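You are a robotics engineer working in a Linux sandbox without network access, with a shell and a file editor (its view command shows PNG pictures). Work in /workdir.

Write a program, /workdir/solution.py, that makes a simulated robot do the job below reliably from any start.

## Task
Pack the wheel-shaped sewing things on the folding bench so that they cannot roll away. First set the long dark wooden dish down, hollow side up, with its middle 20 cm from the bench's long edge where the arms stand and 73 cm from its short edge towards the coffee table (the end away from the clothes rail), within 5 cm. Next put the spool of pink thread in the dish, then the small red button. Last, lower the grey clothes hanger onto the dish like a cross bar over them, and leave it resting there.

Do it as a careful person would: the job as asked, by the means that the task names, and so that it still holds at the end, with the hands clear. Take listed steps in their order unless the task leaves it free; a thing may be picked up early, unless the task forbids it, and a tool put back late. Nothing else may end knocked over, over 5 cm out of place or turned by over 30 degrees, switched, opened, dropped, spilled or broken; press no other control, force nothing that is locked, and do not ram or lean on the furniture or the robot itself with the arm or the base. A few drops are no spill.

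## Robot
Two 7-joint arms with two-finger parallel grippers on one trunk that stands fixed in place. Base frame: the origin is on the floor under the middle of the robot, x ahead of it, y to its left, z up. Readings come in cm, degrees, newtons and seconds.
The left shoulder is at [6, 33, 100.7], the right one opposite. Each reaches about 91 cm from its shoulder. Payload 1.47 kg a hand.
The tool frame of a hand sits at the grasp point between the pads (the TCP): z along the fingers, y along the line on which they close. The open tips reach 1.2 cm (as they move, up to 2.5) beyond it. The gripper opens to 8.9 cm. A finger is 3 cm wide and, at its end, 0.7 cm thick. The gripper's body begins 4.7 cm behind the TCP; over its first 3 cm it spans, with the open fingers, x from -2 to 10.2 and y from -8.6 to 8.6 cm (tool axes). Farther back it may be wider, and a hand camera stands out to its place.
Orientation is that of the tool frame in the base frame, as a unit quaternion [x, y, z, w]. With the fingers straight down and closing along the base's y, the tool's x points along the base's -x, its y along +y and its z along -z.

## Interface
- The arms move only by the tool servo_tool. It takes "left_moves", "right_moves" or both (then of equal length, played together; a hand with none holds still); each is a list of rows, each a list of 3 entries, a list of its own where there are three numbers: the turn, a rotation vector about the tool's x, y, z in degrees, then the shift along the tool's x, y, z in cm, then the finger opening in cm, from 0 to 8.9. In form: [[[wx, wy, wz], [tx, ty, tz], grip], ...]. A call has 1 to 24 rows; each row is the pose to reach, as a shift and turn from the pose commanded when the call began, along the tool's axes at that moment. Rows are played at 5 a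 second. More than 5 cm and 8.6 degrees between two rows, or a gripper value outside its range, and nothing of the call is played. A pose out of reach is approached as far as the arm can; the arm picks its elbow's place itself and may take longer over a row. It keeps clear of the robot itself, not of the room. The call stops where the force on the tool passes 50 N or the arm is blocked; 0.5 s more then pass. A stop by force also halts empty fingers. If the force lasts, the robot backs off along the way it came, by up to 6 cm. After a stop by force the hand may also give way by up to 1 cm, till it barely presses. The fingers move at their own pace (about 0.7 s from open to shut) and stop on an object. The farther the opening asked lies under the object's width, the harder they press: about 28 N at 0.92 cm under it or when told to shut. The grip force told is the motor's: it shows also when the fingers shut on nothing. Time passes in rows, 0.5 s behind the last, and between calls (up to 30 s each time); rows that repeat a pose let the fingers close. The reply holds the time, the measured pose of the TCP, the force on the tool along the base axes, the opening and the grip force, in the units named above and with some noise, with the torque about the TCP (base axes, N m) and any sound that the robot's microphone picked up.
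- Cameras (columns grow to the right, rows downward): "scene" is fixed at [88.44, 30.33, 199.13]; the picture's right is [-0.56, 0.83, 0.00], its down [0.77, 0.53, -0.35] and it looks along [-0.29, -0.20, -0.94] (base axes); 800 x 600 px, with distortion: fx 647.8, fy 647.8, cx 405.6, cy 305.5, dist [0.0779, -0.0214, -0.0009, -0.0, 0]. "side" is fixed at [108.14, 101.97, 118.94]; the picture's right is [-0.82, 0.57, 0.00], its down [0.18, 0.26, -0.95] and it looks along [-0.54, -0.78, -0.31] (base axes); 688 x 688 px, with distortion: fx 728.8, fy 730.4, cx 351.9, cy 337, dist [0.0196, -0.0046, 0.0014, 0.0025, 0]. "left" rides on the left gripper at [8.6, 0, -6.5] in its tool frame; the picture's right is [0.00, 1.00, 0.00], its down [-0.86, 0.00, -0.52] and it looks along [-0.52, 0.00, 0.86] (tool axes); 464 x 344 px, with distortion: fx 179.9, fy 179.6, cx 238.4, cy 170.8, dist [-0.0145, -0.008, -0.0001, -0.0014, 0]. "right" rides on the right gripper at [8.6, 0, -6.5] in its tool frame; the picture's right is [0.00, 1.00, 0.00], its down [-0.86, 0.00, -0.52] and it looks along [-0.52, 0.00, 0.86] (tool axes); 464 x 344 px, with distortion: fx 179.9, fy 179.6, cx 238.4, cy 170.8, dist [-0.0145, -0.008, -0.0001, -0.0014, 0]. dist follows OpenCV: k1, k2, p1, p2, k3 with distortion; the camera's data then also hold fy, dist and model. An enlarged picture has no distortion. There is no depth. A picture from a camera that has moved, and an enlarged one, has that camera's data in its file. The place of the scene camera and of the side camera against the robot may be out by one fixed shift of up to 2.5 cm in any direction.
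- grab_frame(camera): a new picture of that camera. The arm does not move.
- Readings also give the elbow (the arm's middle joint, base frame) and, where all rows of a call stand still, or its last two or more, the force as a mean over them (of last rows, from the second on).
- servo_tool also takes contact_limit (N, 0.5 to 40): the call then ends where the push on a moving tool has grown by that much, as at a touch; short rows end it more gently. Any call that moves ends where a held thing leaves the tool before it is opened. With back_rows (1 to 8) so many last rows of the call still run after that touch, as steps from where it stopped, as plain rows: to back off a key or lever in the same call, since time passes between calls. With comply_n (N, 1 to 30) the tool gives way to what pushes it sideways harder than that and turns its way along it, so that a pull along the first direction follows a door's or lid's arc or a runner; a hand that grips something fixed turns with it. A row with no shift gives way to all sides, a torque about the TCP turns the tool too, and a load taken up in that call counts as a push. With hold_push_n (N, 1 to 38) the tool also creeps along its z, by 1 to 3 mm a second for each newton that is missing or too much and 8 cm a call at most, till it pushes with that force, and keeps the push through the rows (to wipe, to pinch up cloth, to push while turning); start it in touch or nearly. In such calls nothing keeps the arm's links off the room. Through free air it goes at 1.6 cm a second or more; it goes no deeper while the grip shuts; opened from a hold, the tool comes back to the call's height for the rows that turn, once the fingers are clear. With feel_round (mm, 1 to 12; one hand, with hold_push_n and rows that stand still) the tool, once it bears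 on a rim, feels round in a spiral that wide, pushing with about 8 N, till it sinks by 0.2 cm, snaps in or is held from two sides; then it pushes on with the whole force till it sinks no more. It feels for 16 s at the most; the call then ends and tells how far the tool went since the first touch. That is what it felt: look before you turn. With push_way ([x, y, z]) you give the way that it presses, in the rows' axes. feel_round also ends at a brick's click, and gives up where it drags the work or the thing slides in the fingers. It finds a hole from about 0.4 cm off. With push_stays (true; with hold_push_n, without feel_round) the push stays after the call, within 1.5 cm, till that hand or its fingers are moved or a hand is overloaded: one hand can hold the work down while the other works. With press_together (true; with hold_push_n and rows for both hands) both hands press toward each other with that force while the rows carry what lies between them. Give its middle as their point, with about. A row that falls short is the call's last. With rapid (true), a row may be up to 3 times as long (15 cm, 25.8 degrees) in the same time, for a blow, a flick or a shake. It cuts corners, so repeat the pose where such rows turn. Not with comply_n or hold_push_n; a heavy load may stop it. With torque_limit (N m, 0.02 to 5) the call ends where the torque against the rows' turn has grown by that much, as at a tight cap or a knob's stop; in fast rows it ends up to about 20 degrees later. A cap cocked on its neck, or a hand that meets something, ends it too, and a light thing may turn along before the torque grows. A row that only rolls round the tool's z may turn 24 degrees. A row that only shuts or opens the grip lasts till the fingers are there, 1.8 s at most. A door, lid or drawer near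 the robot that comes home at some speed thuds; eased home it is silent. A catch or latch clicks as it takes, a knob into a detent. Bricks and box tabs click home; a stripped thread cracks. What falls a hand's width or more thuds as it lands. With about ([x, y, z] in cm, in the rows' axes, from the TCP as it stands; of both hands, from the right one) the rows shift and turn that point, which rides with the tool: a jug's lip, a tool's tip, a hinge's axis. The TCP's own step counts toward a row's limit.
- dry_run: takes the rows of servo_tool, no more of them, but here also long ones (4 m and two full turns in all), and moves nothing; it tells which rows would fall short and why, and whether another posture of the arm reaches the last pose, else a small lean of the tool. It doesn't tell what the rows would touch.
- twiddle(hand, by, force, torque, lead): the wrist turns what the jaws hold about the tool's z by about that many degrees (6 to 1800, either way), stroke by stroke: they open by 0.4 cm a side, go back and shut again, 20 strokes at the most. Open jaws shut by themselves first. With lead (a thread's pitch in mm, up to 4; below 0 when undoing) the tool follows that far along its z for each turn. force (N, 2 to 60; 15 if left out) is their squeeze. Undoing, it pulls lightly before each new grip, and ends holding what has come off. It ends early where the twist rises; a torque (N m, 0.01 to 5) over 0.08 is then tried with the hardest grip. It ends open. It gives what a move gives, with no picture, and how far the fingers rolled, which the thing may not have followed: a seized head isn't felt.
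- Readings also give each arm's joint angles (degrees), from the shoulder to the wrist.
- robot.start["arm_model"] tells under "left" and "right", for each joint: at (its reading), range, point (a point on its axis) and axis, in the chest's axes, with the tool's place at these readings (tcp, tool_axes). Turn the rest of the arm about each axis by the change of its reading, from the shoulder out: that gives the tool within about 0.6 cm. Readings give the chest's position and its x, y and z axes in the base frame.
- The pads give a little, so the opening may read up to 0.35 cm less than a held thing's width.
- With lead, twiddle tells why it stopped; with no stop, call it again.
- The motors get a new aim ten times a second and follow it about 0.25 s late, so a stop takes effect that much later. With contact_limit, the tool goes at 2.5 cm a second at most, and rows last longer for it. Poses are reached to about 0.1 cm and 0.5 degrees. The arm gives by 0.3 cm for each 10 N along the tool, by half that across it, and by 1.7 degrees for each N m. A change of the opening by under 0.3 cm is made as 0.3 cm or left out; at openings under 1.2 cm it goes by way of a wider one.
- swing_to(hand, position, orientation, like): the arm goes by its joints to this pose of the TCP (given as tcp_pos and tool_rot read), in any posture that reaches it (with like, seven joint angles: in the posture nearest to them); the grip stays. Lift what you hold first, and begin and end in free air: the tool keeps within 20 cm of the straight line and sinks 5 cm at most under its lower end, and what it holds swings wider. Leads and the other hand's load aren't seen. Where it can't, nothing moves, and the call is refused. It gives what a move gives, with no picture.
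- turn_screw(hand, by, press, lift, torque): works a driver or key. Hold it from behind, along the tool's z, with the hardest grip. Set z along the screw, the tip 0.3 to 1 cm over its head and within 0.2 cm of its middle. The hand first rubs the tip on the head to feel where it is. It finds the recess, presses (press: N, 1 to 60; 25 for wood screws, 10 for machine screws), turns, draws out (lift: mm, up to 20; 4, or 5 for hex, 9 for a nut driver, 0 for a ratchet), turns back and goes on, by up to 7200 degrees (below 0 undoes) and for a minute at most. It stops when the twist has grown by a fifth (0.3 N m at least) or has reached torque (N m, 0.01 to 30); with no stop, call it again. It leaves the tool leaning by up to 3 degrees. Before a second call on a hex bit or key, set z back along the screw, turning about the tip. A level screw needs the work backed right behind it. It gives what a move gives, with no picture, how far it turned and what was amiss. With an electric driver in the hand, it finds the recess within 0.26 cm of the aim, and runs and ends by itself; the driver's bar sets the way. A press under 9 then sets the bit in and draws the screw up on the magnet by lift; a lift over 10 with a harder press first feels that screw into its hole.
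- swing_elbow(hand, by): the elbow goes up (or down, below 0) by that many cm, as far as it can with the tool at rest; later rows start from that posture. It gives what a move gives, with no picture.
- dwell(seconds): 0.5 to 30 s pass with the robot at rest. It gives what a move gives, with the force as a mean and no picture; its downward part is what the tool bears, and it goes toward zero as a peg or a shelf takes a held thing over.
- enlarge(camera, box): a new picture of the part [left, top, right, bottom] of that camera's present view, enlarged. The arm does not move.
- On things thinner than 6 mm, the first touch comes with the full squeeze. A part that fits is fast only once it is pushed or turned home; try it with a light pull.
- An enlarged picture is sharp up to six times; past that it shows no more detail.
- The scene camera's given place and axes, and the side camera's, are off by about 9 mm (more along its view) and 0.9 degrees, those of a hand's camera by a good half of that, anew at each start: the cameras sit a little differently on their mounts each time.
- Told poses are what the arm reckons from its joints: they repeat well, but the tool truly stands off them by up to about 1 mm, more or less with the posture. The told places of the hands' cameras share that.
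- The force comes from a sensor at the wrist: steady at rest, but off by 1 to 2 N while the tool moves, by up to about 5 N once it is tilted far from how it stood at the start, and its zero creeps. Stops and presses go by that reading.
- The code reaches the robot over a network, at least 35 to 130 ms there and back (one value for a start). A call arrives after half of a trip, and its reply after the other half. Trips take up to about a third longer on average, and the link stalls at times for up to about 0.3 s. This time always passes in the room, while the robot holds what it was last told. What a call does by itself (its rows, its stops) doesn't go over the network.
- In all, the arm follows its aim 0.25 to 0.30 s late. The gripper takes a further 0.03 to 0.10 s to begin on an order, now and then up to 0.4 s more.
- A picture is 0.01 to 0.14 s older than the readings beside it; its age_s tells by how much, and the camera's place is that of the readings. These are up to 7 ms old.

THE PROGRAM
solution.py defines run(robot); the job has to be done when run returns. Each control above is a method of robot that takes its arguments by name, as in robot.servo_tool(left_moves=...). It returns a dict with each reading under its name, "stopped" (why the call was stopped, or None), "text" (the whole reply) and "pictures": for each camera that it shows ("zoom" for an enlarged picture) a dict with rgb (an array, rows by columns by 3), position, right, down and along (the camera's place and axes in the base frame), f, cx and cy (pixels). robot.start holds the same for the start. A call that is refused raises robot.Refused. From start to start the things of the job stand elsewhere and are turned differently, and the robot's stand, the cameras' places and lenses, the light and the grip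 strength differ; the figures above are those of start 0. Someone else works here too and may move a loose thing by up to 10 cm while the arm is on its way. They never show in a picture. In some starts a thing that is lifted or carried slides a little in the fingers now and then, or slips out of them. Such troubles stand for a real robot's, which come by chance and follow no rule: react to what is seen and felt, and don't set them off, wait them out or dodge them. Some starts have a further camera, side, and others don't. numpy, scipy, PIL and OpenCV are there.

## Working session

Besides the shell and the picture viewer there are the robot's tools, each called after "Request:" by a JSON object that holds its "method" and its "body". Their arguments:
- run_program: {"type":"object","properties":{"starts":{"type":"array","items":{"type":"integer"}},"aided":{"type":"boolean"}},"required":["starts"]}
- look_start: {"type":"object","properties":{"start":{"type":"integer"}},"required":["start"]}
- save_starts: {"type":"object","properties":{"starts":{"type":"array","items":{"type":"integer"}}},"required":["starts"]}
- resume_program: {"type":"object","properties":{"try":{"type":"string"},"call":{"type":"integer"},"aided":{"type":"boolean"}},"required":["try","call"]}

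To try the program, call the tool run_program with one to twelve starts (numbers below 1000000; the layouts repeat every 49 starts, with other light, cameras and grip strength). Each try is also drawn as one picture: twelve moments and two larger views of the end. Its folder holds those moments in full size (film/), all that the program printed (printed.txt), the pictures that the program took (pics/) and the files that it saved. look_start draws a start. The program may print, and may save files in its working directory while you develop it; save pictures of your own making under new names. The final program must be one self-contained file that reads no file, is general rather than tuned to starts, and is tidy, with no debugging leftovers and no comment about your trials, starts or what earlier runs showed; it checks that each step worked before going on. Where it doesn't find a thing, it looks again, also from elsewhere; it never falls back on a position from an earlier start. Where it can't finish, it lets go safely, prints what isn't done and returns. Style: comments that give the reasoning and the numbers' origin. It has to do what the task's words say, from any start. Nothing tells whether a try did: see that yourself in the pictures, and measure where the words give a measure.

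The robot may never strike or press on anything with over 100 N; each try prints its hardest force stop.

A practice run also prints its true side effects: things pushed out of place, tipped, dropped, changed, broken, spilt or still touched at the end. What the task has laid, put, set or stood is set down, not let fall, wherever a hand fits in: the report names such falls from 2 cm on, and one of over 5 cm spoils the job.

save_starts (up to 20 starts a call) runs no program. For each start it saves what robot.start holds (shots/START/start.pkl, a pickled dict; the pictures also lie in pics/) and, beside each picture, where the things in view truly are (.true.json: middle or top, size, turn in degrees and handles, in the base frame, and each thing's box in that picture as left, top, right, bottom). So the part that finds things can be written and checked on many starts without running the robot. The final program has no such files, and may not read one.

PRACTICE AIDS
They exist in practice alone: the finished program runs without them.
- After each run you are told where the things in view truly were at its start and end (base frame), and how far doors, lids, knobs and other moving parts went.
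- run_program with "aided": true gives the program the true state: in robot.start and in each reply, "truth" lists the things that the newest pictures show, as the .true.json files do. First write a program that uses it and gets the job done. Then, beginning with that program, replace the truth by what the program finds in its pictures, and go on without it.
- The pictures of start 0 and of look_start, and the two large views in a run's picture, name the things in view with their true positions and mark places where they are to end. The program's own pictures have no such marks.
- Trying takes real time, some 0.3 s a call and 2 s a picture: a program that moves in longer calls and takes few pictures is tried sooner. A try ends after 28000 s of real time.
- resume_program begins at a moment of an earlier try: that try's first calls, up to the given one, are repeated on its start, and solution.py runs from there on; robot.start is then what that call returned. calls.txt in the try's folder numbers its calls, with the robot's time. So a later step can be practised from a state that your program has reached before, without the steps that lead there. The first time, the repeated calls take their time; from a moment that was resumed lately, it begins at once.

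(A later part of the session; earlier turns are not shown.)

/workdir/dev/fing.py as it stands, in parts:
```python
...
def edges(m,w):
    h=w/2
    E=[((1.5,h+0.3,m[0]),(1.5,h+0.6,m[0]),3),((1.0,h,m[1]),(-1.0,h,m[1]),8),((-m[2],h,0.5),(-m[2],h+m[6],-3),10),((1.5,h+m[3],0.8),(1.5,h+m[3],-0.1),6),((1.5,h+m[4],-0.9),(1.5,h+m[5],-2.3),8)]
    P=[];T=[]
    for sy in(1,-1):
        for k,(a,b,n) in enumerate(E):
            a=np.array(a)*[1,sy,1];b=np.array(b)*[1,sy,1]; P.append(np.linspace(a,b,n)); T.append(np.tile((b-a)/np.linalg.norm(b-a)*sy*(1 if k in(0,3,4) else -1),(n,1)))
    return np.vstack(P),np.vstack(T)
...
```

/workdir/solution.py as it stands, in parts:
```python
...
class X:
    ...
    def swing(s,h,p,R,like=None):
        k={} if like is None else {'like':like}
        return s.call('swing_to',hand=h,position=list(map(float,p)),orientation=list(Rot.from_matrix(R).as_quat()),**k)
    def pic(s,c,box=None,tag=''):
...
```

```bash
cd /workdir; mkdir -p src; cat > src/a_geometry.py <<'E'
"""Set the wooden dish at its place, put spool and button in, lay the hanger across.

The program works in rounds: it looks the bench over with the two hand cameras, does the
first step that the pictures show to be still open, and looks again. So a slip, or a thing
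that somebody has moved, only leads to that step being done anew.

Units are cm, degrees and newtons, in the robot's base frame unless said otherwise.
"""
from collections import namedtuple

import cv2
import numpy as np
from scipy import ndimage
from scipy.optimize import least_squares, minimize
from scipy.spatial import cKDTree
from scipy.spatial.transform import Rotation

# The task's measures for the dish's middle.
FROM_LONG_EDGE, FROM_SHORT_EDGE, TOLERANCE = 20.0, 73.0, 5.0

X, Y, UP = np.eye(3)


class Setback(Exception):
    """A step went wrong in a way that a fresh look and another go may mend."""


class DeadEnd(Exception):
    """The job cannot be carried on."""


# ------------------------------------------------------------------ geometry

def unit(v):
    return v / np.linalg.norm(v, axis=-1, keepdims=True)


def turn(rotation_vector):
    return Rotation.from_rotvec(rotation_vector, degrees=True).as_matrix()


def rotation_vector(matrix):
    return Rotation.from_matrix(matrix).as_rotvec(degrees=True)


def heading(v):
    return np.degrees(np.arctan2(v[1], v[0]))


def angle_between(a, b):
    return np.degrees(np.arccos(np.clip(unit(a) @ unit(b), -1, 1)))


def ramp(value, low, high):
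    """0 at `low`, 1 at `high`, straight in between."""
    return np.clip((value - low) / (high - low), 0, 1)


class Pose:
    """A frame with origin p and axes R. Calling it takes points out of that frame."""

    def __init__(self, p=(0, 0, 0), R=np.eye(3)):
        self.p, self.R = np.array(p, float), R

    def __call__(self, points):
        return np.asarray(points) @ self.R.T + self.p

    def __matmul__(self, other):
        return Pose(self(other.p), self.R @ other.R)

    def inverse(self):
        return Pose(-self.p @ self.R, self.R.T)

    def shifted(self, by):
        return Pose(self.p + by, self.R)

    def nudged(self, by):
        """Shifted by by[:3] and turned by by[3:] about its own origin."""
        return Pose(self.p + by[:3], turn(by[3:]) @ self.R)

    def toward(self, other, share):
        return self.nudged(share * np.r_[other.p - self.p, rotation_vector(other.R @ self.R.T)])

    def apart(self, other):
        """Distance and angle to another pose."""
        return np.linalg.norm(other.p - self.p), np.linalg.norm(rotation_vector(other.R @ self.R.T))


def level(p, yaw=0.0):
    return Pose(p, turn(yaw * UP))


def pointing_down(yaw, tilt):
    """Tool axes with the camera's side toward `yaw` and the fingers leaning that way by `tilt`."""
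    return turn(yaw * UP) @ turn(-tilt * Y) @ turn(180 * X)


# Points on a thing's edges or rods, and the way the edge runs at each. Seen in a picture,
# an edge runs with its dark side on the right.
Outline = namedtuple("Outline", "points tangents")


def outline(lines, spacing):
    points, tangents = [], []
    for line in lines:
        for a, b in zip(np.array(line[:-1], float), np.array(line[1:], float)):
            n = max(1, round(np.linalg.norm(b - a) / spacing))
            points += [a + (b - a) * (i + 0.5) / n for i in range(n)]
            tangents += [unit(b - a)] * n
    return Outline(np.array(points), np.array(tangents))


# ------------------------------------------------------------------ shapes

FULL_OPEN = 8.9
FINGER_HALF_WIDTH = 1.5


def tip_reach(width):
    """How far the fingertips stand beyond the TCP, as gauged against a flat top."""
    return np.interp(width, [0, 2, 3, 4, 5, 7, FULL_OPEN], [2.4, 2.46, 2.42, 2.34, 2.19, 1.8, 1.13])


def hand_boxes(width):
    """Boxes (low corner, high corner) round the +y half of a hand, in the tool frame."""
    tip, pad = tip_reach(width), width / 2
    return np.array([
        [[-1.5, pad, tip - 1.7], [1.5, pad + 0.8, tip]],              # fingertip
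        [[-1.5, pad, tip - 4.0], [1.5, pad + 1.4, tip - 1.7]],        # finger
        [[-1.8, pad - 0.3, tip - 5.8], [1.8, pad + 3.0, tip - 4.0]],  # knuckle
        [[-2.0, 0.0, -8.0], [2.0, pad + 4.5, tip - 5.8]],             # linkage
        [[-4.0, 0.0, -25.0], [4.0, 6.5, -6.5]],                       # body
        [[0.0, 0.0, -12.0], [10.4, 2.5, -4.6]],                       # camera on its stalk
    ])


def corners(box):
    return np.stack(np.meshgrid(*box.T), -1).reshape(-1, 3)


def hand_gap(tool, boxes, points):
    """The least distance from the hand's boxes to the points."""
    local = tool.inverse()(points)[:, None]
    local[..., 1] = abs(local[..., 1])
    outside = np.maximum(np.maximum(boxes[:, 0] - local, local - boxes[:, 1]), 0)
    return np.sqrt((outside ** 2).sum(-1).min(initial=np.inf))


def finger_outline():
    """The edges of the wide-open fingers that the hand's own camera sees against the room."""
    pad, tip = 4.44, 1.13
    lines = np.array([
        [(1.5, pad + 0.25, tip), (1.5, pad + 0.65, tip)],   # end
        [(1.5, pad + 0.78, 0.9), (1.5, pad + 0.78, -0.2)],  # back, thin part
        [(1.5, pad + 0.88, -0.8), (1.5, pad + 0.88, -2.4)],  # back, thick part
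        [(-1.1, pad, 1.09), (1.1, pad, 1.09)],              # pad, lower edge
        [(-1.38, pad, -3.0), (-1.38, pad, 0.6)],            # pad, far edge
    ])
    return outline(list(lines) + list(lines[:, ::-1] * [1, -1, 1]), 0.2)


# The dish's frame has its origin on the bench under its middle and x along its length.
# It is 43 by 12.4 cm and 9.3 cm high at its ends; the curves below are fitted to its rim
# and floor. It stands on two skids that lie 5 cm to either side of the middle.
DISH_HALF_LENGTH, DISH_WALL = 21.45, 0.5


def dish_half_width(x):
    t = np.minimum((x / DISH_HALF_LENGTH) ** 2, 1)
    return 6.14 - 2.27 * t - 1.24 * t ** 2


def dish_inside(x, y):
    """Height of the dish's inner face over the bench."""
    t = np.minimum((x / DISH_HALF_LENGTH) ** 2, 1)
    floor, rim = 2.1 + 7.5 * t - 1.4 * t ** 2, 3.95 + 6.5 * t - 1.15 * t ** 2
    return floor + (rim - floor) * np.minimum((y / dish_half_width(x)) ** 2, 1)


def dish_points(along, across):
    """Points of the inner face, given as shares (-1 to 1) of half length and half width."""
    along, across = np.broadcast_arrays(along, across)
    x = along.ravel() * DISH_HALF_LENGTH
    y = across.ravel() * dish_half_width(x)
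    return np.c_[x, y, dish_inside(x, y)]


def dish_outline():
    # The edge seen against the bench is the middle of the wall's thickness.
    half = np.r_[dish_points(np.linspace(-1, 1, 31), 1), dish_points(1, np.linspace(0.8, -1, 7))]
    half -= DISH_WALL / 2 * UP
    return outline([half, half * [-1, -1, 1]], 1.0)


def dish_cloud():
    face = dish_points(np.linspace(-1, 1, 37)[:, None], np.linspace(-1, 1, 11))
    skids = [(x, y, 0.0) for x in (-5, 5) for y in np.arange(-4, 4.1)]
    return np.r_[face, skids]


# The hanger's frame has its origin in the middle of its straight bar, x along that bar and
# y toward the hook. It is 43 by 22.2 cm, of rod 0.7 cm thick; these are the rod's bends.
ROD_RADIUS, HANGER_MIDDLE = 0.35, np.array([0, 6.0, 0])
HANGER_HALF = np.array([(0, 0, 0), (19.5, 0, 0), (20.6, 0.55, 0), (21.15, 1.6, 0), (20.85, 2.7, 0),
                        (20.0, 3.3, 0), (3.6, 11.9, 0), (0, 13.0, 0)])
HANGER_HOOK = [(0, 13, 0), (0, 15.6, 0), (-2, 17.8, 0), (-2.45, 19.1, 0), (-2.1, 20.4, 0), (-1, 21.3, 0),
               (1, 21.3, 0), (2.1, 20.4, 0), (2.5, 18.6, 0)]

# Spool (2.8 by 4.3 cm) and button (2.2 by 0.4 cm) as stacks of discs about their middle:
# radius, bottom, top, and whether the disc is white rather than of the thing's own colour.
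SPOOL_DISCS = [(1.4, -2.15, -1.8, True), (1.22, -1.8, 1.8, False), (1.4, 1.8, 2.15, True)]
BUTTON_DISCS = [(1.08, -0.2, 0.2, False)]
CIRCLE = np.array([turn(a * UP) @ X for a in range(0, 360, 20)])

FINGERS, DISH_RIM = finger_outline(), dish_outline()
HANGER_RODS = outline([HANGER_HALF, HANGER_HALF * [-1, 1, 1], HANGER_HOOK], 1.0)


E
cat > src/b_vision.py <<'E'
# ------------------------------------------------------------------ seeing

class View:
    """A hand camera's picture, with the hand's pose and the maps drawn from its colours."""

    def __init__(self, picture, tool, width):
        self.rgb, self.tool, self.width = picture["rgb"].astype(np.float32), tool, width
        axes = np.c_[picture["right"], picture["down"], picture["along"]]
        self.told = self.camera = Pose(picture["position"], Rotation.from_matrix(axes).as_matrix())
        self.focal = np.array([picture["f"], picture.get("fy", picture["f"])])
        self.centre = np.array([picture["cx"], picture["cy"]])
        self.distortion = np.array(picture.get("dist", np.zeros(5)), float)
        self.maps = {}

    def develop(self, mount, wood):
        """Correct the camera's pose by `mount` and sort the colours against that of the wood.

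        Divided by the bench's colour, the wood is (1, 1, 1) under any light or colour cast.
        Red over green is then about 3 for the button, 1.6 for the thread and under 1 for
        anything white or grey; blue over green is 1.1 for the button and 1.4 for the thread.
        The dish is a quarter as bright as the wood, a shadow on the wood half as bright.
        """
        self.camera = self.tool @ mount @ self.tool.inverse() @ self.told
        r, g, b = cv2.split(cv2.GaussianBlur(self.rgb, (0, 0), 0.7) / np.float32(wood))
        # The added constants keep the grain of dark places from counting as colour.
        rosy, bluish = (r - g) / (r + g + 0.3), (b - g) / (b + g + 0.15)
        red = ramp(rosy - np.maximum(bluish, 0), 0.12, 0.24)
        self.maps = {
            "light": r,
            "dark": ramp(r, 0.55, 0.35),
            "grey": b - r,
            "wood": ramp(abs(bluish), 0.09, 0.05) * ramp(abs(rosy), 0.09, 0.05) * ramp(r, 0.35, 0.45),
            "red": red,
            "pink": ramp(rosy, 0.07, 0.13) * ramp(bluish, 0.04, 0.1) * ramp(r, 0.25, 0.35) * (1 - red),
            "white": ramp(rosy, 0.05, 0.0) * ramp(bluish, 0.05, 0.1) * ramp(g, 0.4, 0.55),
        }
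        hidden = np.zeros(r.shape, np.uint8)
        for box in hand_boxes(self.width)[:4]:
            for side in (1, -1):
                pixels = self.project(self.tool(corners(box) * [1, side, 1]), limit=np.inf)
                cv2.fillConvexPoly(hidden, cv2.convexHull(np.int32(pixels)), 1)
        hidden = cv2.dilate(hidden, np.ones((5, 5), np.uint8)) > 0
        for values in self.maps.values():
            values[hidden] = np.nan
        return self

    def project(self, points, limit=3.5):
        """Pixels of points; far off the picture where the lens model no longer holds."""
        local = self.camera.inverse()(points)
        x, y = (local[..., i] / np.maximum(local[..., 2], 0.5) for i in (0, 1))
        rr = x * x + y * y
        k1, k2, p1, p2, k3 = self.distortion
        capped = np.minimum(rr, 3.5)
        radial = 1 + capped * (k1 + capped * (k2 + capped * k3))
        pixels = np.stack([x * radial + 2 * p1 * x * y + p2 * (rr + 2 * x * x),
                           y * radial + 2 * p2 * x * y + p1 * (rr + 2 * y * y)], -1)
        return np.where((rr < limit)[..., None], pixels * self.focal + self.centre, -1e3)

    def hit(self, pixel, height):
        """Where the ray through a pixel comes down to a height."""
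        matrix = np.r_[np.c_[np.diag(self.focal), self.centre], [UP]]
        ray = self.camera.R @ np.r_[cv2.undistortPoints(np.array([[pixel]], float), matrix, self.distortion).ravel(), 1]
        return self.camera.p + ray * (height - self.camera.p[2]) / min(ray[2], -0.01)

    def scale(self, points):
        """Pixels to the cm at these points."""
        return self.focal[0] / np.maximum(self.camera.inverse()(points)[..., 2], 1)

    def read(self, name, pixels):
        """A map's values at pixels; NaN off the picture and behind the fingers."""
        return ndimage.map_coordinates(self.maps[name], [pixels[..., 1], pixels[..., 0]], order=1, cval=np.nan)

    def normals(self, pose, shape):
        """Pixels of an outline, and the way from its dark to its light side at each."""
        pixels = self.project(pose(shape.points))
        along = self.project(pose(shape.points + 0.05 * shape.tangents)) - pixels + 1e-9
        return pixels, unit(np.c_[along[:, 1], -along[:, 0]])

    def seek(self, pose, shape, reach, rod):
        """Look up to `reach` cm to both sides of an outline for the edge or rod it stands for.

        Gives the pixels found, their normals, which points are in sight and which were found.
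        """
        pixels, normals = self.normals(pose, shape)
        scale = self.scale(pose(shape.points))[:, None]
        steps = np.linspace(-1, 1, 41)
        offsets = steps * np.maximum(reach * scale, 1.5)

        def profile(name, aside):
            return self.read(name, pixels[:, None] + (offsets + aside)[..., None] * normals[:, None])

        if rod:
            wide = ROD_RADIUS * scale
            middle = (profile("grey", -0.5 * wide) + profile("grey", 0.5 * wide)) / 2
            response = middle - np.maximum(profile("grey", -1.5 * wide - 1.5), profile("grey", 1.5 * wide + 1.5))
        else:
            inner = profile("light", -1.2)
            response = (profile("light", 1.2) - inner) * ramp(inner, 0.75, 0.5)
        in_sight = ~np.isnan(response[:, len(steps) // 2])
        response = np.nan_to_num(response) * (1 - 0.25 * steps ** 2)  # of two alike, take the nearer
        best, each = response.argmax(1), np.arange(len(pixels))
        found = in_sight & (response[each, best] > 0.06) & (abs(steps[best]) < 1)
        return pixels + offsets[each, best, None] * normals, normals, in_sight, found


def snap(views, pose, shape, freedom, reaches, rod=False):
    """Pull an outline onto the pictures; gives its pose and the share of it that was met.

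    `freedom` is how far each of three shifts and three turns may be expected to be off.
    """
    freedom, x = np.array(freedom, float), np.zeros(6)
    for reach in reaches:
        sought = [view.seek(pose.nudged(x * freedom), shape, reach, rod) for view in views]

        def misses(x):
            points = pose.nudged(x * freedom)(shape.points)
            return np.concatenate([((view.project(points) - pixels) * normals).sum(1)[found] / view.scale(points)[found]
                                   for view, (pixels, normals, _, found) in zip(views, sought)])

        x = least_squares(lambda x: np.r_[misses(x) / (0.25 * reach), 0.5 * x], x, loss="cauchy", max_nfev=25).x
    in_sight = sum(entry[2].sum() for entry in sought)
    return pose.nudged(x * freedom), (abs(misses(x)) < 0.6 * reaches[-1]).sum() / max(in_sight, 30)


def wood_colour(views):
    """The bench is the warmest large patch in sight: far more red than blue."""
    pixels = np.concatenate([view.rgb[::3, ::3].reshape(-1, 3) for view in views])
    warmth = pixels[:, 0] - pixels[:, 2]
    return np.median(pixels[warmth > 0.75 * np.percentile(warmth, 92)], axis=0)


def camera_mount(views, wood):
    """How the camera sits off its told place, from where the open fingers show in its pictures.

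    Only the fingers stay dark in every picture. They fix the camera's shift and its roll;
    what is left of its pitch and yaw matters little for things that are near the fingers.
    """
    first = views[0]
    brightest = np.max([cv2.GaussianBlur(view.rgb[..., 0], (0, 0), 0.7) for view in views], axis=0) / wood[0]
    first.camera, first.maps = first.tool.inverse() @ first.told, {"light": brightest}
    normals = first.normals(Pose(), FINGERS)[1]
    grid = np.arange(-2.1, 2.11, 0.15)  # some four times the mount's stated error
    shifts = np.stack(np.meshgrid(grid, grid, grid), -1).reshape(-1, 3)
    pixels = first.project(FINGERS.points + shifts[:, None])
    outer, inner = (np.log(np.clip(first.read("light", pixels + 2.5 * way * normals), 0.1, 0.7)) for way in (1, -1))
    shift = shifts[np.nan_to_num(outer - inner).mean(1).argmax()]
    # In the camera's own axes the roll is the turn about z.
    camera = first.camera
    first.camera = Pose()
    fingers, met = snap([first], camera.inverse() @ Pose(shift), FINGERS, (0.5, 0.5, 0.5, 0, 0, 1), (0.25, 0.15, 0.1))
    if met < 0.4:
        raise DeadEnd("a hand camera does not show its own fingers")
    return (camera @ fingers).inverse()


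class Chart:
    """A grid over the ground that the arms can reach, for maps as seen from straight above."""

    CELL = 0.5

    def __init__(self, cell=CELL):
        self.cell = cell
        self.xy = np.stack(np.meshgrid(np.arange(30, 105, cell), np.arange(-95, 95, cell), indexing="ij"), -1)

    def layers(self, views, name, height):
        points = np.dstack([self.xy, np.full(self.xy.shape[:2], height)])
        return np.array([view.read(name, view.project(points)) for view in views], np.float32)

    def merged(self, views, name, height):
        layers = self.layers(views, name, height)
        return np.nansum(layers, 0) / np.maximum(np.isfinite(layers).sum(0, dtype=np.float32), 1)

    def value(self, values, point):
        return ndimage.map_coordinates(values, (point[:2, None] - self.xy[0, 0, :, None]) / self.cell, order=1)[0]

    def sweep(self, stencils, yaws, allowed):
        """The place and yaw at which the stencils (map, points, weights) add up highest."""
        best, half = (-np.inf, None, None), round(25 / self.cell)
        for yaw in yaws:
            total = 0
            for values, points, weights in stencils:
                kernel = np.zeros((2 * half + 1,) * 2, np.float32)
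                cells = np.rint(level((0, 0, 0), yaw)(points)[:, :2] / self.cell).astype(int) + half
                np.add.at(kernel, tuple(cells.T), weights)
                total = total + cv2.filter2D(values, -1, kernel, borderType=cv2.BORDER_CONSTANT)
            cell = np.unravel_index(np.where(allowed, total, -np.inf).argmax(), total.shape)
            if total[cell] > best[0]:
                best = (total[cell], self.xy[cell], yaw)
        return best[1:]


CHART = Chart()


def bench_height(views):
    """The height at which the pictures, laid onto a level plane, agree best with each other."""
    chart = Chart(1.0)

    def agreement(height):
        layers = chart.layers(views, "wood", height)
        detail = layers - ndimage.uniform_filter(np.nan_to_num(layers), (1, 7, 7))
        whole = ndimage.minimum_filter(np.isfinite(layers), (1, 7, 7))
        detail = np.where(whole, detail, 0).reshape(len(views), -1)
        products = detail @ detail.T
        return (products.sum() - products.trace()) / (products.trace() + 1e-6)

    rough = max(np.arange(55, 98, 1.5), key=agreement)  # from a low table to the arms' shoulders
    return max(rough + np.arange(-1.5, 1.6, 0.25), key=agreement)


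class Bench:
    """The bench top: a frame at the corner that the task measures from, and its bare wood.

    The arms stand at the long edge, which has the clothes rail to their left; so the short
    edge toward the coffee table is the one to their right.
    """

    def __init__(self, views, height):
        self.height = height
        labels, count = ndimage.label(ndimage.binary_closing(CHART.merged(views, "wood", height) > 0.4, iterations=3))
        if not count:
            raise Setback("the bench is not in sight")
        top = labels == 1 + np.bincount(labels.ravel())[1:].argmax()
        xs, ys = CHART.xy[:, 0, 0], CHART.xy[0, :, 1]
        columns = np.flatnonzero(top.sum(0) * CHART.cell > 10)
        near, y = xs[top[:, columns].argmax(0)] - CHART.cell / 2, ys[columns]
        line = least_squares(lambda k: k[0] + k[1] * y - near, [np.median(near), 0], loss="cauchy", f_scale=0.4)
        edge = level((line.x[0], 0, height), -np.degrees(np.arctan(line.x[1])))
        rows = np.flatnonzero((xs > np.median(near) + 3) & (xs < np.median(near) + 25))
        ends = edge.inverse()(np.c_[xs[rows], ys[top[rows].argmax(1)] - CHART.cell / 2, 0 * rows])[:, 1]
        if np.median(abs(line.fun)) > 0.6 or np.median(abs(ends - np.median(ends))) > 0.8 or min(ends) < ys[2]:
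            raise Setback("the bench's edges are not plain to see")
        self.frame = edge @ Pose(np.median(ends) * Y)
        self.on_top = self.margin(np.dstack([CHART.xy, 0 * top])) > 0
        self.note_bare_wood(views)

    def margin(self, points):
        """How far points lie inside the two edges."""
        return self.frame.inverse()(points)[..., :2].min(-1)

    def note_bare_wood(self, views):
        # A spot is bare if any camera sees wood there: the others may see glare or be blocked.
        bare = np.nan_to_num(CHART.layers(views, "wood", self.height)).max(0) > 0.4
        self.room = ndimage.distance_transform_edt(ndimage.median_filter(bare, 3) & self.on_top) * CHART.cell


def sweep_for_dish(views, bench):
    """A dark boat shape with lighter ground round it; its rim lies at several heights."""
    outward = np.cross(UP, DISH_RIM.tangents)
    stencils = []
    for low, high in ((0, 5), (5, 7.5), (7.5, 10)):
        band = (DISH_RIM.points[:, 2] > low) & (DISH_RIM.points[:, 2] <= high)
        rim, out = DISH_RIM.points[band], 1.5 * outward[band]
        dark = CHART.merged(views, "dark", bench.height + rim[:, 2].mean())
        stencils.append((dark, np.r_[rim - out, rim + out], np.repeat([1.0, -0.7], len(rim))))
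    xy, yaw = CHART.sweep(stencils, range(0, 180, 3), bench.on_top)
    return level(np.r_[xy, bench.height], yaw)


def sweep_for_hanger(views, bench, height):
    """Thin grey lines in the hanger's shape."""
    rods = cv2.morphologyEx(CHART.merged(views, "grey", height), cv2.MORPH_TOPHAT, np.ones((5, 5), np.uint8))
    rods = cv2.GaussianBlur(np.minimum(rods, 0.15), (0, 0), 1.2)
    xy, yaw = CHART.sweep([(rods, HANGER_RODS.points - HANGER_MIDDLE, 1.0)], range(0, 360, 3), bench.on_top)
    return level(np.r_[xy, height], yaw) @ Pose(-HANGER_MIDDLE)


class Patch:
    """A small square of a view round a spot, in which a drawn thing is held against the picture."""

    SIZE, SPAN = 72, 10.0  # pixels, and the cm they cover: over twice the spool's length

    def __init__(self, view, point, colour):
        self.view, self.zoom = view, self.SIZE / self.SPAN / view.scale(point)
        self.origin = view.project(point) - self.SIZE / 2 / self.zoom
        pixels = self.origin + np.dstack(np.meshgrid(*[np.arange(self.SIZE)] * 2)) / self.zoom
        coloured, white = view.read(colour, pixels), view.read("white", pixels)
        self.in_sight = np.isfinite(coloured)
        self.coloured, self.white = np.nan_to_num(coloured), np.nan_to_num(white)

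    def match(self, pose, discs):
        """Near 1 where the discs, drawn from far to near, cover just their own colours."""
        canvas = np.zeros((self.SIZE, self.SIZE, 3), np.uint8)
        eye = pose.inverse()(self.view.camera.p)[2]
        for radius, low, high, white in sorted(discs, key=lambda disc: -abs(disc[1] + disc[2] - 2 * eye)):
            rims = pose(np.r_[radius * CIRCLE + low * UP, radius * CIRCLE + high * UP])
            pixels = np.clip((self.view.project(rims) - self.origin) * self.zoom, -500, 500)
            cv2.fillConvexPoly(canvas, cv2.convexHull(np.int32(16 * pixels)),
                               (0, 255, 0) if white else (255, 0, 0), cv2.LINE_AA, 4)
        coloured, white = (canvas[..., i] / 255 * self.in_sight for i in (0, 1))
        met = (coloured * self.coloured + white * self.white).sum()
        unexplained = (self.coloured * (1 - coloured)).sum()
        return met / max(coloured.sum() + white.sum() + unexplained, 0.6 * canvas.sum() / 255, 1)


def blobs(view, colour):
    """The middles of the three largest patches of a colour, as pixels."""
    _, _, stats, centres = cv2.connectedComponentsWithStats(np.uint8(view.maps[colour] > 0.5))
    areas = stats[1:, cv2.CC_STAT_AREA]
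    return [centres[1 + i] for i in np.argsort(-areas)[:3] if areas[i] >= 4]


def climb(score, steps):
    """The arguments near zero at which a score is highest, and that score."""
    simplex = np.r_[[np.zeros(len(steps))], np.eye(len(steps))]
    result = minimize(lambda x: -score(x * steps), simplex[0], method="Nelder-Mead",
                      options={"initial_simplex": simplex, "xatol": 0.04, "fatol": 0.003, "maxfev": 120})
    return result.x * steps, -result.fun


E
cat > src/c_things.py <<'E'
# ------------------------------------------------------------------ the things

# A way to hold a thing: the tool's pose in the thing's frame, what speaks against it, the
# thing's width between the pads, and the opening with which to come and to let go.
Grip = namedtuple("Grip", "tool cost width opening")


def grip_from_above(point, yaw, tilt, width, opening, cost, toward_corner=0.0):
    """The fingertips' lowest corner level with `point`, their end's middle right over it.

    A tilted finger reaches lowest at one corner; `toward_corner` brings the point nearer that.
    """
    axes = pointing_down(yaw, tilt)
    over = axes @ [-np.sign(tilt) * toward_corner, 0, tip_reach(width)]
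    lowest = axes @ [-np.sign(tilt) * FINGER_HALF_WIDTH, 0, tip_reach(width)]
    return Grip(Pose(point - np.r_[over[:2], lowest[2]], axes), cost, width, opening)


class Thing:
    """Something to be moved: where it was last seen, its shape and the ways to hold it."""

    name, cloud = "", None
    pose, on_dish = None, False
    flat = False  # so thin that the fingertips have to feel for what it lies on
    lift = 1.0    # the least height at which it is carried

    def points(self, pose=None):
        return (pose or self.pose)(self.cloud)

    def twins(self, pose):
        """The poses in which it looks just as in this one."""
        return [pose]

    def way_back(self, tool):
        """From the grip to where the hand waits and looks: clear over a standing spool."""
        return 6.0 * UP


class Dish(Thing):
    name, cloud, lift = "dish", dish_cloud(), 3.5
    SAG = 13.0  # held by its rim at a 60 degree tilt, it hangs by about this much

    def twins(self, pose):
        return [pose, pose @ level((0, 0, 0), 180)]

    def grips(self):
        """A pinch on the middle of the rim, for the dish is wider than the fingers open.

        The wall rises at only 25 degrees, so the fingers come in nearly level. At 60 degrees
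        from the vertical the knuckles are just clear of the bench; more upright grips are
        for when the wrist would come too near the shoulder.
        """
        grips = []
        for tilt, inset, height, cost in ((60, 5.6, 3.8, 0), (52, 5.4, 3.9, 15), (44, 5.2, 4.0, 30)):
            z = turn(tilt * X) @ -UP
            for way in (1, -1):
                axes = np.c_[way * X, np.cross(z, way * X), z]
                # The camera goes on the side away from the spool and the button, if it can.
                grips.append(Grip(Pose((0, -inset, height), axes), cost + 8 * (way > 0), 0.85, 2.7))
        return grips

    def way_back(self, tool):
        return -5.0 * tool.R[:, 2]

    def refine(self, views, guess, reaches=(2.0, 1.0, 0.5)):
        return snap(views, guess, DISH_RIM, (2, 2, 0, 0, 0, 6), reaches)

    def find(self, views, bench, dish):
        pose, met = self.refine(views, sweep_for_dish(views, bench))
        if met > 0.55:
            self.pose = pose
        return met > 0.55

    def look_closer(self, views, bench, dish):
        pose, met = self.refine(views, self.pose)
        if met > 0.6:
            self.pose = pose
        return met > 0.6 or self.find(views, bench, dish)

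    def covers(self, point, margin=0.0):
        x, y, _ = self.pose.inverse()(point)
        return abs(x) < DISH_HALF_LENGTH - margin and abs(y) < dish_half_width(x) - margin

    def floor(self, point):
        return self.pose.p[2] + dish_inside(*self.pose.inverse()(point)[:2])


class Hanger(Thing):
    name, flat, lift = "hanger", True, 3.0
    cloud = np.r_[HANGER_RODS.points + ROD_RADIUS * UP, HANGER_RODS.points - ROD_RADIUS * UP]

    def grips(self):
        """Across the straight bar: in its middle, or far enough out to stay off the dish's rim."""
        return [grip_from_above(np.array([x, 0, -ROD_RADIUS]), yaw, tilt, 0.7, 2.6, 0.8 * abs(x) + 1.2 * abs(tilt))
                for x in (0, 2, -2, 9, -9, 12, -12) for yaw in (0, 180) for tilt in range(-20, 21, 5)]

    def refine(self, views, guess, free, reaches=(2.0, 1.2, 0.7, 0.5)):
        freedom = (2, 2, 2, 10, 10, 6) if free else (2, 2, 0, 0, 0, 6)
        pose, met = snap(views, guess @ Pose(HANGER_MIDDLE), Outline(HANGER_RODS.points - HANGER_MIDDLE, HANGER_RODS.tangents),
                         freedom, reaches, rod=True)
        return pose @ Pose(-HANGER_MIDDLE), met

    def find(self, views, bench, dish):
        """Flat on the bench if that explains the pictures, else raised or aslant."""
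        pose, met = self.refine(views, sweep_for_hanger(views, bench, bench.height + ROD_RADIUS), free=False)
        self.flat = True
        if met < 0.7:
            for height in (2.7, 5.2):  # leaning on the dish, lying on it
                raised, better = self.refine(views, sweep_for_hanger(views, bench, bench.height + height), free=True)
                if better > met + 0.1 * self.flat and raised(HANGER_MIDDLE)[2] > bench.height + 1:
                    pose, met, self.flat = raised, better, False
        if met > 0.45:
            self.pose, self.on_dish = pose, not self.flat and dish.covers(pose(HANGER_MIDDLE), -6)
        return met > 0.45

    def look_closer(self, views, bench, dish):
        pose, met = self.refine(views, self.pose, free=not self.flat and len(views) > 1, reaches=(1.2, 0.7, 0.5))
        if met > 0.55:
            self.pose = pose
        return met > 0.55


class Wheel(Thing):
    """Spool or button: told by its colour, and placed by drawing it over the pictures."""

    colour, discs, can_lie = "", [], False
    lying = False

    @property
    def cloud(self):
        return np.concatenate([radius * CIRCLE[::2] + z * UP for radius, low, high, _ in self.discs
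                               for z in np.linspace(low, high, 2 + int(high - low))])

    def resting(self, point, ground, lying, yaw=0.0):
        """Its pose over a point, on a ground of that height."""
        radius, _, top, _ = self.discs[-1]
        axes = turn(yaw * UP) @ turn(90 * lying * Y)
        return Pose(np.r_[point[:2], ground + (radius if lying else top)], axes)

    def twins(self, pose):
        yaws = (0, 180) if self.lying else range(0, 360, 15)
        return [pose.nudged(np.r_[0, 0, 0, yaw * UP]) for yaw in yaws]

    def find(self, views, bench, dish, enough=0.4):
        """Try each patch of its colour: on the bench or in the dish, standing or lying."""
        best, tried = (enough, None, None, None), []
        for view in views:
            for pixel in blobs(view, self.colour):
                for on_dish in (False, True):
                    point = view.hit(pixel, bench.height + self.discs[-1][2] + 2.5 * on_dish)
                    if bench.margin(point) < -1 or (on_dish and not dish.covers(point, -1)):
                        continue
                    if not any(was == on_dish and np.linalg.norm(point - at) < 1.5 for at, was in tried):
                        tried.append((point, on_dish))
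                        ground = dish.floor if on_dish else lambda _: bench.height
                        for score, pose, lying in self.fits(views, point, ground):
                            if score > best[0] and (not on_dish or dish.covers(pose.p)):
                                best = (score, pose, lying, on_dish)
        if best[1]:
            self.score, self.pose, self.lying, self.on_dish = best
        return best[1] is not None

    def fits(self, views, point, ground):
        patches = [Patch(view, point, self.colour) for view in views]
        for lying, yaw in [(False, 0)] + [(True, yaw) for yaw in (0, 45, 90, 135) if self.can_lie]:
            def posed(x):
                at = point + np.r_[x[:2], 0]
                return self.resting(at, ground(at), lying, yaw + x[2:].sum())

            x, score = climb(lambda x: sum(patch.match(posed(x), self.discs) for patch in patches),
                             np.array([0.6, 0.6, 20.0][:2 + lying]))
            yield score, posed(x), lying

    def look_closer(self, views, bench, dish):
        """One picture cannot tell heights apart, so the thing is taken to be on the same ground."""
        ground = dish.floor if self.on_dish else lambda _: bench.height
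        points = [views[-1].hit(pixel, self.pose.p[2]) for pixel in blobs(views[-1], self.colour)]
        fits = [fit for point in points if np.linalg.norm(point - self.pose.p) < 15
                for fit in self.fits(views[-1:], point, ground)]
        score, pose, lying = max(fits, key=lambda fit: fit[0], default=(0, None, None))
        if score > 0.5:
            self.score, self.pose, self.lying = score, pose, lying
        return score > 0.5


class Spool(Wheel):
    name, colour, discs, can_lie = "spool", "pink", SPOOL_DISCS, True

    def grips(self):
        """Low on its sides when it stands; by its two ends, or across, when it lies."""
        tilts = range(-35, 36, 5)
        if not self.lying:
            return [grip_from_above(-1.35 * UP, 0, tilt, 2.8, 4.6, 0.5 * abs(tilt)) for tilt in tilts]
        upright = Pose(R=turn(-90 * Y))
        grips = [grip_from_above(-0.9 * UP, yaw, tilt, width, width + 1.8, cost + 0.5 * abs(tilt))
                 for yaw, width, cost in ((90, 4.3, 0), (0, 2.6, 8)) for tilt in tilts]
        return [grip._replace(tool=upright @ grip.tool) for grip in grips]


class Button(Wheel):
    name, colour, discs, flat, lift = "button", "red", BUTTON_DISCS, True, 0.8

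    def grips(self):
        """By its edge. A tilted fingertip meets less of that edge, so tilt weighs heavily."""
        return [grip_from_above(-0.2 * UP, 0, tilt, 2.2, 3.7, 3.0 * abs(tilt), min(0.9, 0.05 * abs(tilt)))
                for tilt in range(-30, 31, 5)]


E
cat > src/d_hand.py <<'E'
# ------------------------------------------------------------------ the arms

class Link:
    """The robot's controls, with the newest readings kept."""

    def __init__(self, robot):
        self.robot, self.readings = robot, robot.start

    def call(self, control, **arguments):
        try:
            reply = getattr(self.robot, control)(**arguments)
        except self.robot.Refused as refusal:
            raise Setback(f"{control} was refused: {refusal}") from refusal
        if "left_tcp_pos" in reply:
            self.readings = reply
        return reply


class Hand:
    """One arm with its gripper and camera."""

    def __init__(self, link, side):
        self.link, self.side, self.sign = link, side, 1 if side == "left" else -1
        self.opening, self.load = FULL_OPEN, None
        self.mount = self.wood = None
        start = link.readings
        model = start["arm_model"][side]
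        _, shoulder, _, elbow, wrist, _, _ = np.array(model["point"])
        self.shoulder = np.array(start["chest position"]) + shoulder @ np.array(start["chest axes"])
        self.arm_length = np.linalg.norm(elbow - shoulder) + np.linalg.norm(wrist - elbow)
        to_tcp = np.array(model["tool_axes"]) @ (model["tcp"] - wrist)
        self.wrist_behind, self.wrist_aside = to_tcp[2], np.hypot(*to_tcp[:2])
        self.first_view = View(start["pictures"][side], self.pose, self.width)

    def reading(self, name):
        return self.link.readings[f"{self.side}_{name}"]

    @property
    def pose(self):
        return Pose(self.reading("tcp_pos"), Rotation.from_quat(self.reading("tool_rot")).as_matrix())

    @property
    def width(self):
        return self.reading("grip_width")

    def look(self):
        view = View(self.link.call("grab_frame", camera=self.side)["pictures"][self.side], self.pose, self.width)
        return view.develop(self.mount, self.wood) if self.mount else view

    def posture(self, tool):
        """With the elbow up: how far the wrist is from the shoulder, and the last joint's roll."""
        x, z = tool.R[:, 0], tool.R[:, 2]
        flange = tool.p - self.wrist_behind * z - self.shoulder
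        outward = unit(flange * [1, 1, 0]) + 0.7 * UP
        outward = unit(outward - (outward @ z) * z)
        roll = np.degrees(np.arctan2(np.cross(x, outward) @ z, x @ outward))
        return np.linalg.norm(flange - self.wrist_aside * outward), roll

    def strain(self, tool):
        """Nothing for an easy pose, more near the arm's limits, infinite beyond them."""
        stretch, roll = self.posture(tool)
        slack = min(self.arm_length - stretch, stretch - 19)  # folded tighter, the arm meets itself
        # The last joint turns to 175 degrees; the rest is kept for the elbow's own swing.
        if slack < 1 or abs(roll) > 130:
            return np.inf
        return 4 * max(0, 3 - slack) + 0.06 * abs(roll)

    def within_reach(self, tool):
        """The same pose, or one nearer to or farther from the shoulder that the arm has room for."""
        outward = unit((tool.p - self.shoulder) * [1, 1, 0])
        for _ in range(30):
            stretch = self.posture(tool)[0]
            if 25 < stretch < self.arm_length - 2.5:
                break
            tool = tool.shifted(outward if stretch < 40 else -outward)
        return tool

    def swing(self, tool):
        """Go there by the joints, into the elbow-up posture that keeps them off their limits."""
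        distance, angle = self.pose.apart(tool)
        if distance < 0.5 and angle < 2:
            return
        azimuth = heading(tool.p - self.wrist_behind * tool.R[:, 2] - self.shoulder)
        like = [-self.sign * azimuth, 30, 0, 100, 0, 60 - 1.7 * angle_between(tool.R[:, 2], -UP),
                self.sign * self.posture(tool)[1]]
        self.link.call("swing_to", hand=self.side, position=tool.p.tolist(),
                       orientation=Rotation.from_matrix(tool.R).as_quat().tolist(), like=[float(a) for a in like])
        self.check_arrival(tool)

    def check_arrival(self, tool):
        distance, angle = self.pose.apart(tool)
        if self.load and self.width < self.load.width - 0.4:
            raise Setback("the thing has left the fingers")
        if distance > 1.0 or angle > 4:
            raise Setback(f"the {self.side} hand did not get there ({self.link.readings['stopped'] or 'fell short'})")

    def play(self, poses, **options):
        """Run through poses; gives why the run was stopped, if it was."""
        for first in range(0, len(poses), 24):
            steps = [self.pose.inverse() @ pose for pose in poses[first:first + 24]]
            rows = [[rotation_vector(step.R).tolist(), step.p.tolist(), self.opening] for step in steps]
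            stopped = self.link.call("servo_tool", **{f"{self.side}_moves": rows}, **options)["stopped"]
            if stopped:
                return stopped
            self.check_arrival(poses[first:first + 24][-1])
        return None

    def follow(self, waypoints, pace=3.0):
        """Go through waypoints at up to `pace` cm, or twice as many degrees, a row; start and stop softly."""
        waypoints = [self.pose] + waypoints
        lengths = [max(distance, angle / 2, 1e-6)
                   for distance, angle in map(Pose.apart, waypoints, waypoints[1:])]
        passed = np.r_[0, np.cumsum(lengths)]
        rows = int(passed[-1] / pace) + 4
        speeds = np.minimum(np.minimum(np.arange(1, rows + 1), np.arange(rows, 0, -1)), 4)
        legs = np.interp(np.cumsum(speeds) / speeds.sum() * passed[-1], passed, np.arange(len(waypoints)))
        whole = np.minimum(legs.astype(int), len(lengths) - 1)
        self.play([waypoints[i].toward(waypoints[i + 1], leg - i) for i, leg in zip(whole, legs)])
        self.check_arrival(waypoints[-1])

    def feel(self, tool, force=2.0, pace=0.3):
        """Go there slowly and stop at a touch; gives the way that was left."""
        here = self.pose
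        rows = int(here.apart(tool)[0] / pace) + 1
        self.play([here.toward(tool, (i + 1) / rows) for i in range(rows)], contact_limit=force)
        return self.pose.apart(tool)[0]

    def fingers(self, opening):
        self.opening = float(np.clip(opening, 0, FULL_OPEN))
        self.link.call("servo_tool", **{f"{self.side}_moves": [[[0, 0, 0], [0, 0, 0], self.opening]] * 2})


E
cat > src/e_job.py <<'E'
# ------------------------------------------------------------------ the job

# One move: the hand, its grip, and the thing's pose where it is taken and where it is left.
Plan = namedtuple("Plan", "cost hand grip source target")

# Places along the dish, from its middle toward its left end. The spool stands on the
# flattest spot and the button a finger's room from it; the hanger's bar lies beyond the
# button, so that its 13 cm triangle spans both and its weight bears between bar and hook.
SPOOL_AT, BUTTON_AT, BAR_AT = 0.0, -5.2, -8.5

# The TCP's height over the bench for swings: the dish's 9.3 cm, the fingertips' 2.5 cm,
# the 5 cm that a swing may sink, and a margin.
SWING_HEIGHT = 20.0


class Job:
    def __init__(self, robot):
        self.link = Link(robot)
        self.left, self.right = self.hands = Hand(self.link, "left"), Hand(self.link, "right")
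        self.dish, self.spool, self.button, self.hanger = self.things = Dish(), Spool(), Button(), Hanger()
        self.bench = None
        self.failed = []  # tool poses at which a grip came to nothing

    # ---- looking

    def lookout(self, hand, y, x=60.0, z=120.0, tilt=22.0):
        """A camera place over the bench. At this tilt the fingers hide only the floor before it."""
        axes = pointing_down(0, tilt)
        camera = (hand.first_view.tool.inverse() @ hand.first_view.told).p
        return hand.within_reach(Pose(np.array([x, y, z]) - axes @ camera, axes))

    def home(self, hand):
        """Wide open before its own shoulder, out of the other arm's way."""
        if hand.width < FULL_OPEN - 0.2:
            hand.fingers(FULL_OPEN)
        hand.swing(self.lookout(hand, hand.shoulder[1] + 5 * hand.sign))

    def look_from(self, hand, *place):
        hand.swing(self.lookout(hand, *place))
        view = hand.look()
        self.home(hand)
        return view

    def overview(self):
        """Three pictures from above: from each side and from the middle."""
        for hand in self.hands:
            self.home(hand)
        return [self.left.look(), self.right.look(), self.look_from(self.right, 0.0)]

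    def other_views(self):
        """More pairs of pictures: from farther out, from low before the bench, from the ends."""
        for place in ((12.0, 72.0, 112.0, 15.0), (15.0, 42.0, 106.0, 55.0), (58.0, 55.0, 115.0, 25.0)):
            yield [self.look_from(hand, hand.sign * place[0], *place[1:]) for hand in self.hands]

    def survey(self):
        """Set up the cameras, then measure the bench by eye and its height by touch."""
        views = self.overview()
        for hand, own in ((self.left, views[:1]), (self.right, views[1:])):
            own = own + [hand.first_view]
            hand.wood = wood_colour(own)
            hand.mount = camera_mount(own, hand.wood)
            for view in own:
                view.develop(hand.mount, hand.wood)
        height = bench_height(views + [hand.first_view for hand in self.hands])
        self.bench = Bench(views, height)
        self.find_all(views)
        self.bench = Bench(views, self.touch_bench())
        self.goal = self.bench.frame @ level((FROM_LONG_EDGE, FROM_SHORT_EDGE, 0), 90)

    def touch_bench(self):
        obstacles = np.concatenate([thing.points() for thing in self.things])
        boxes = hand_boxes(3.0)
        for point in self.bare_spots(np.array([self.bench.frame.p[0] + 10, -10, 0])):
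            for hand in self.hands:
                tool = Pose(point + tip_reach(3.0) * UP, pointing_down(heading(point - hand.shoulder), 0))
                if hand.strain(tool) < 5 and min(hand_gap(tool.shifted(z * UP), boxes, obstacles) for z in (0, 5)) > 4:
                    hand.swing(self.aloft(hand, tool))
                    hand.opening = 3.0
                    hand.follow([tool.shifted(5 * UP)])
                    hand.feel(tool.shifted(-4 * UP), force=3.0)
                    height = hand.pose.p[2] - tip_reach(hand.width)
                    self.withdraw(hand, 6 * UP)
                    if abs(height - self.bench.height) > 2.5:
                        raise Setback("touch and pictures disagree on the bench's height")
                    return height
        raise Setback("there is no bare spot to touch the bench")

    def find_all(self, views=None):
        views, more = views or self.overview(), self.other_views()
        for thing in self.things:
            while not thing.find(views, self.bench, self.dish):
                added = next(more, None)
                if not added:
                    raise DeadEnd(f"the {thing.name} is nowhere to be seen")
                views = views + added
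        self.bench.note_bare_wood(views)

    def bare_spots(self, near):
        """Bare places with room for the fingers, the nearest first; those by an edge come later."""
        points = np.dstack([CHART.xy, np.full(self.bench.room.shape, self.bench.height)])[::4, ::4]
        points = points[self.bench.room[::4, ::4] > 4.0]
        cost = np.linalg.norm((points - near)[:, :2], axis=1) + 2 * np.maximum(0, 9 - self.bench.margin(points))
        return points[np.argsort(cost)]

    # ---- planning

    def aloft(self, hand, tool):
        return hand.within_reach(Pose(np.r_[tool.p[:2], max(tool.p[2], self.bench.height + SWING_HEIGHT)], tool.R))

    def surroundings(self, thing, on_dish=False, poses=None):
        """The other things' points: those to keep off altogether, and those it rests on.

        `poses` puts some of them where they are going to be, or leaves them out with None.
        """
        poses = {other: other.pose for other in self.things if other is not thing} | (poses or {})
        clouds = {other: other.points(pose) for other, pose in poses.items() if pose}
        under = clouds.pop(self.dish) if on_dish else np.empty((0, 3))
        return np.concatenate([np.empty((0, 3)), *clouds.values()]), under

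    def pose_cost(self, hand, thing, grip, pose, surroundings):
        """What speaks against holding the thing at a pose, coming from above; infinite if it can't be."""
        tool = pose @ grip.tool
        waiting = tool.shifted(thing.way_back(tool))
        cost = max(hand.strain(tool), hand.strain(waiting))
        if cost == np.inf:
            return cost
        boxes = hand_boxes(grip.opening)
        if tool(corners(boxes[-1]))[:, 2].min() < self.bench.height + 2.5:  # the camera, over cloth
            return np.inf
        loose, under = (points[np.linalg.norm(points - tool.p, axis=1) < 20] for points in surroundings)
        aloft = self.aloft(hand, waiting)
        path = [tool, tool.shifted((waiting.p - tool.p) / 2), waiting, waiting.shifted((aloft.p - waiting.p) / 3)]
        gap = min(min(hand_gap(at, boxes, loose) for at in path), hand_gap(tool, boxes[2:], under))
        if gap < 0.7:
            return np.inf
        tried = sum(np.all(np.less(tool.apart(failed), (2, 25))) for failed in self.failed)
        return cost + 10 * max(0, 2.5 - gap) + 25 * tried

    def plan(self, thing, targets, on_dish, source=None, poses=None, hands=None, poses_after=None):
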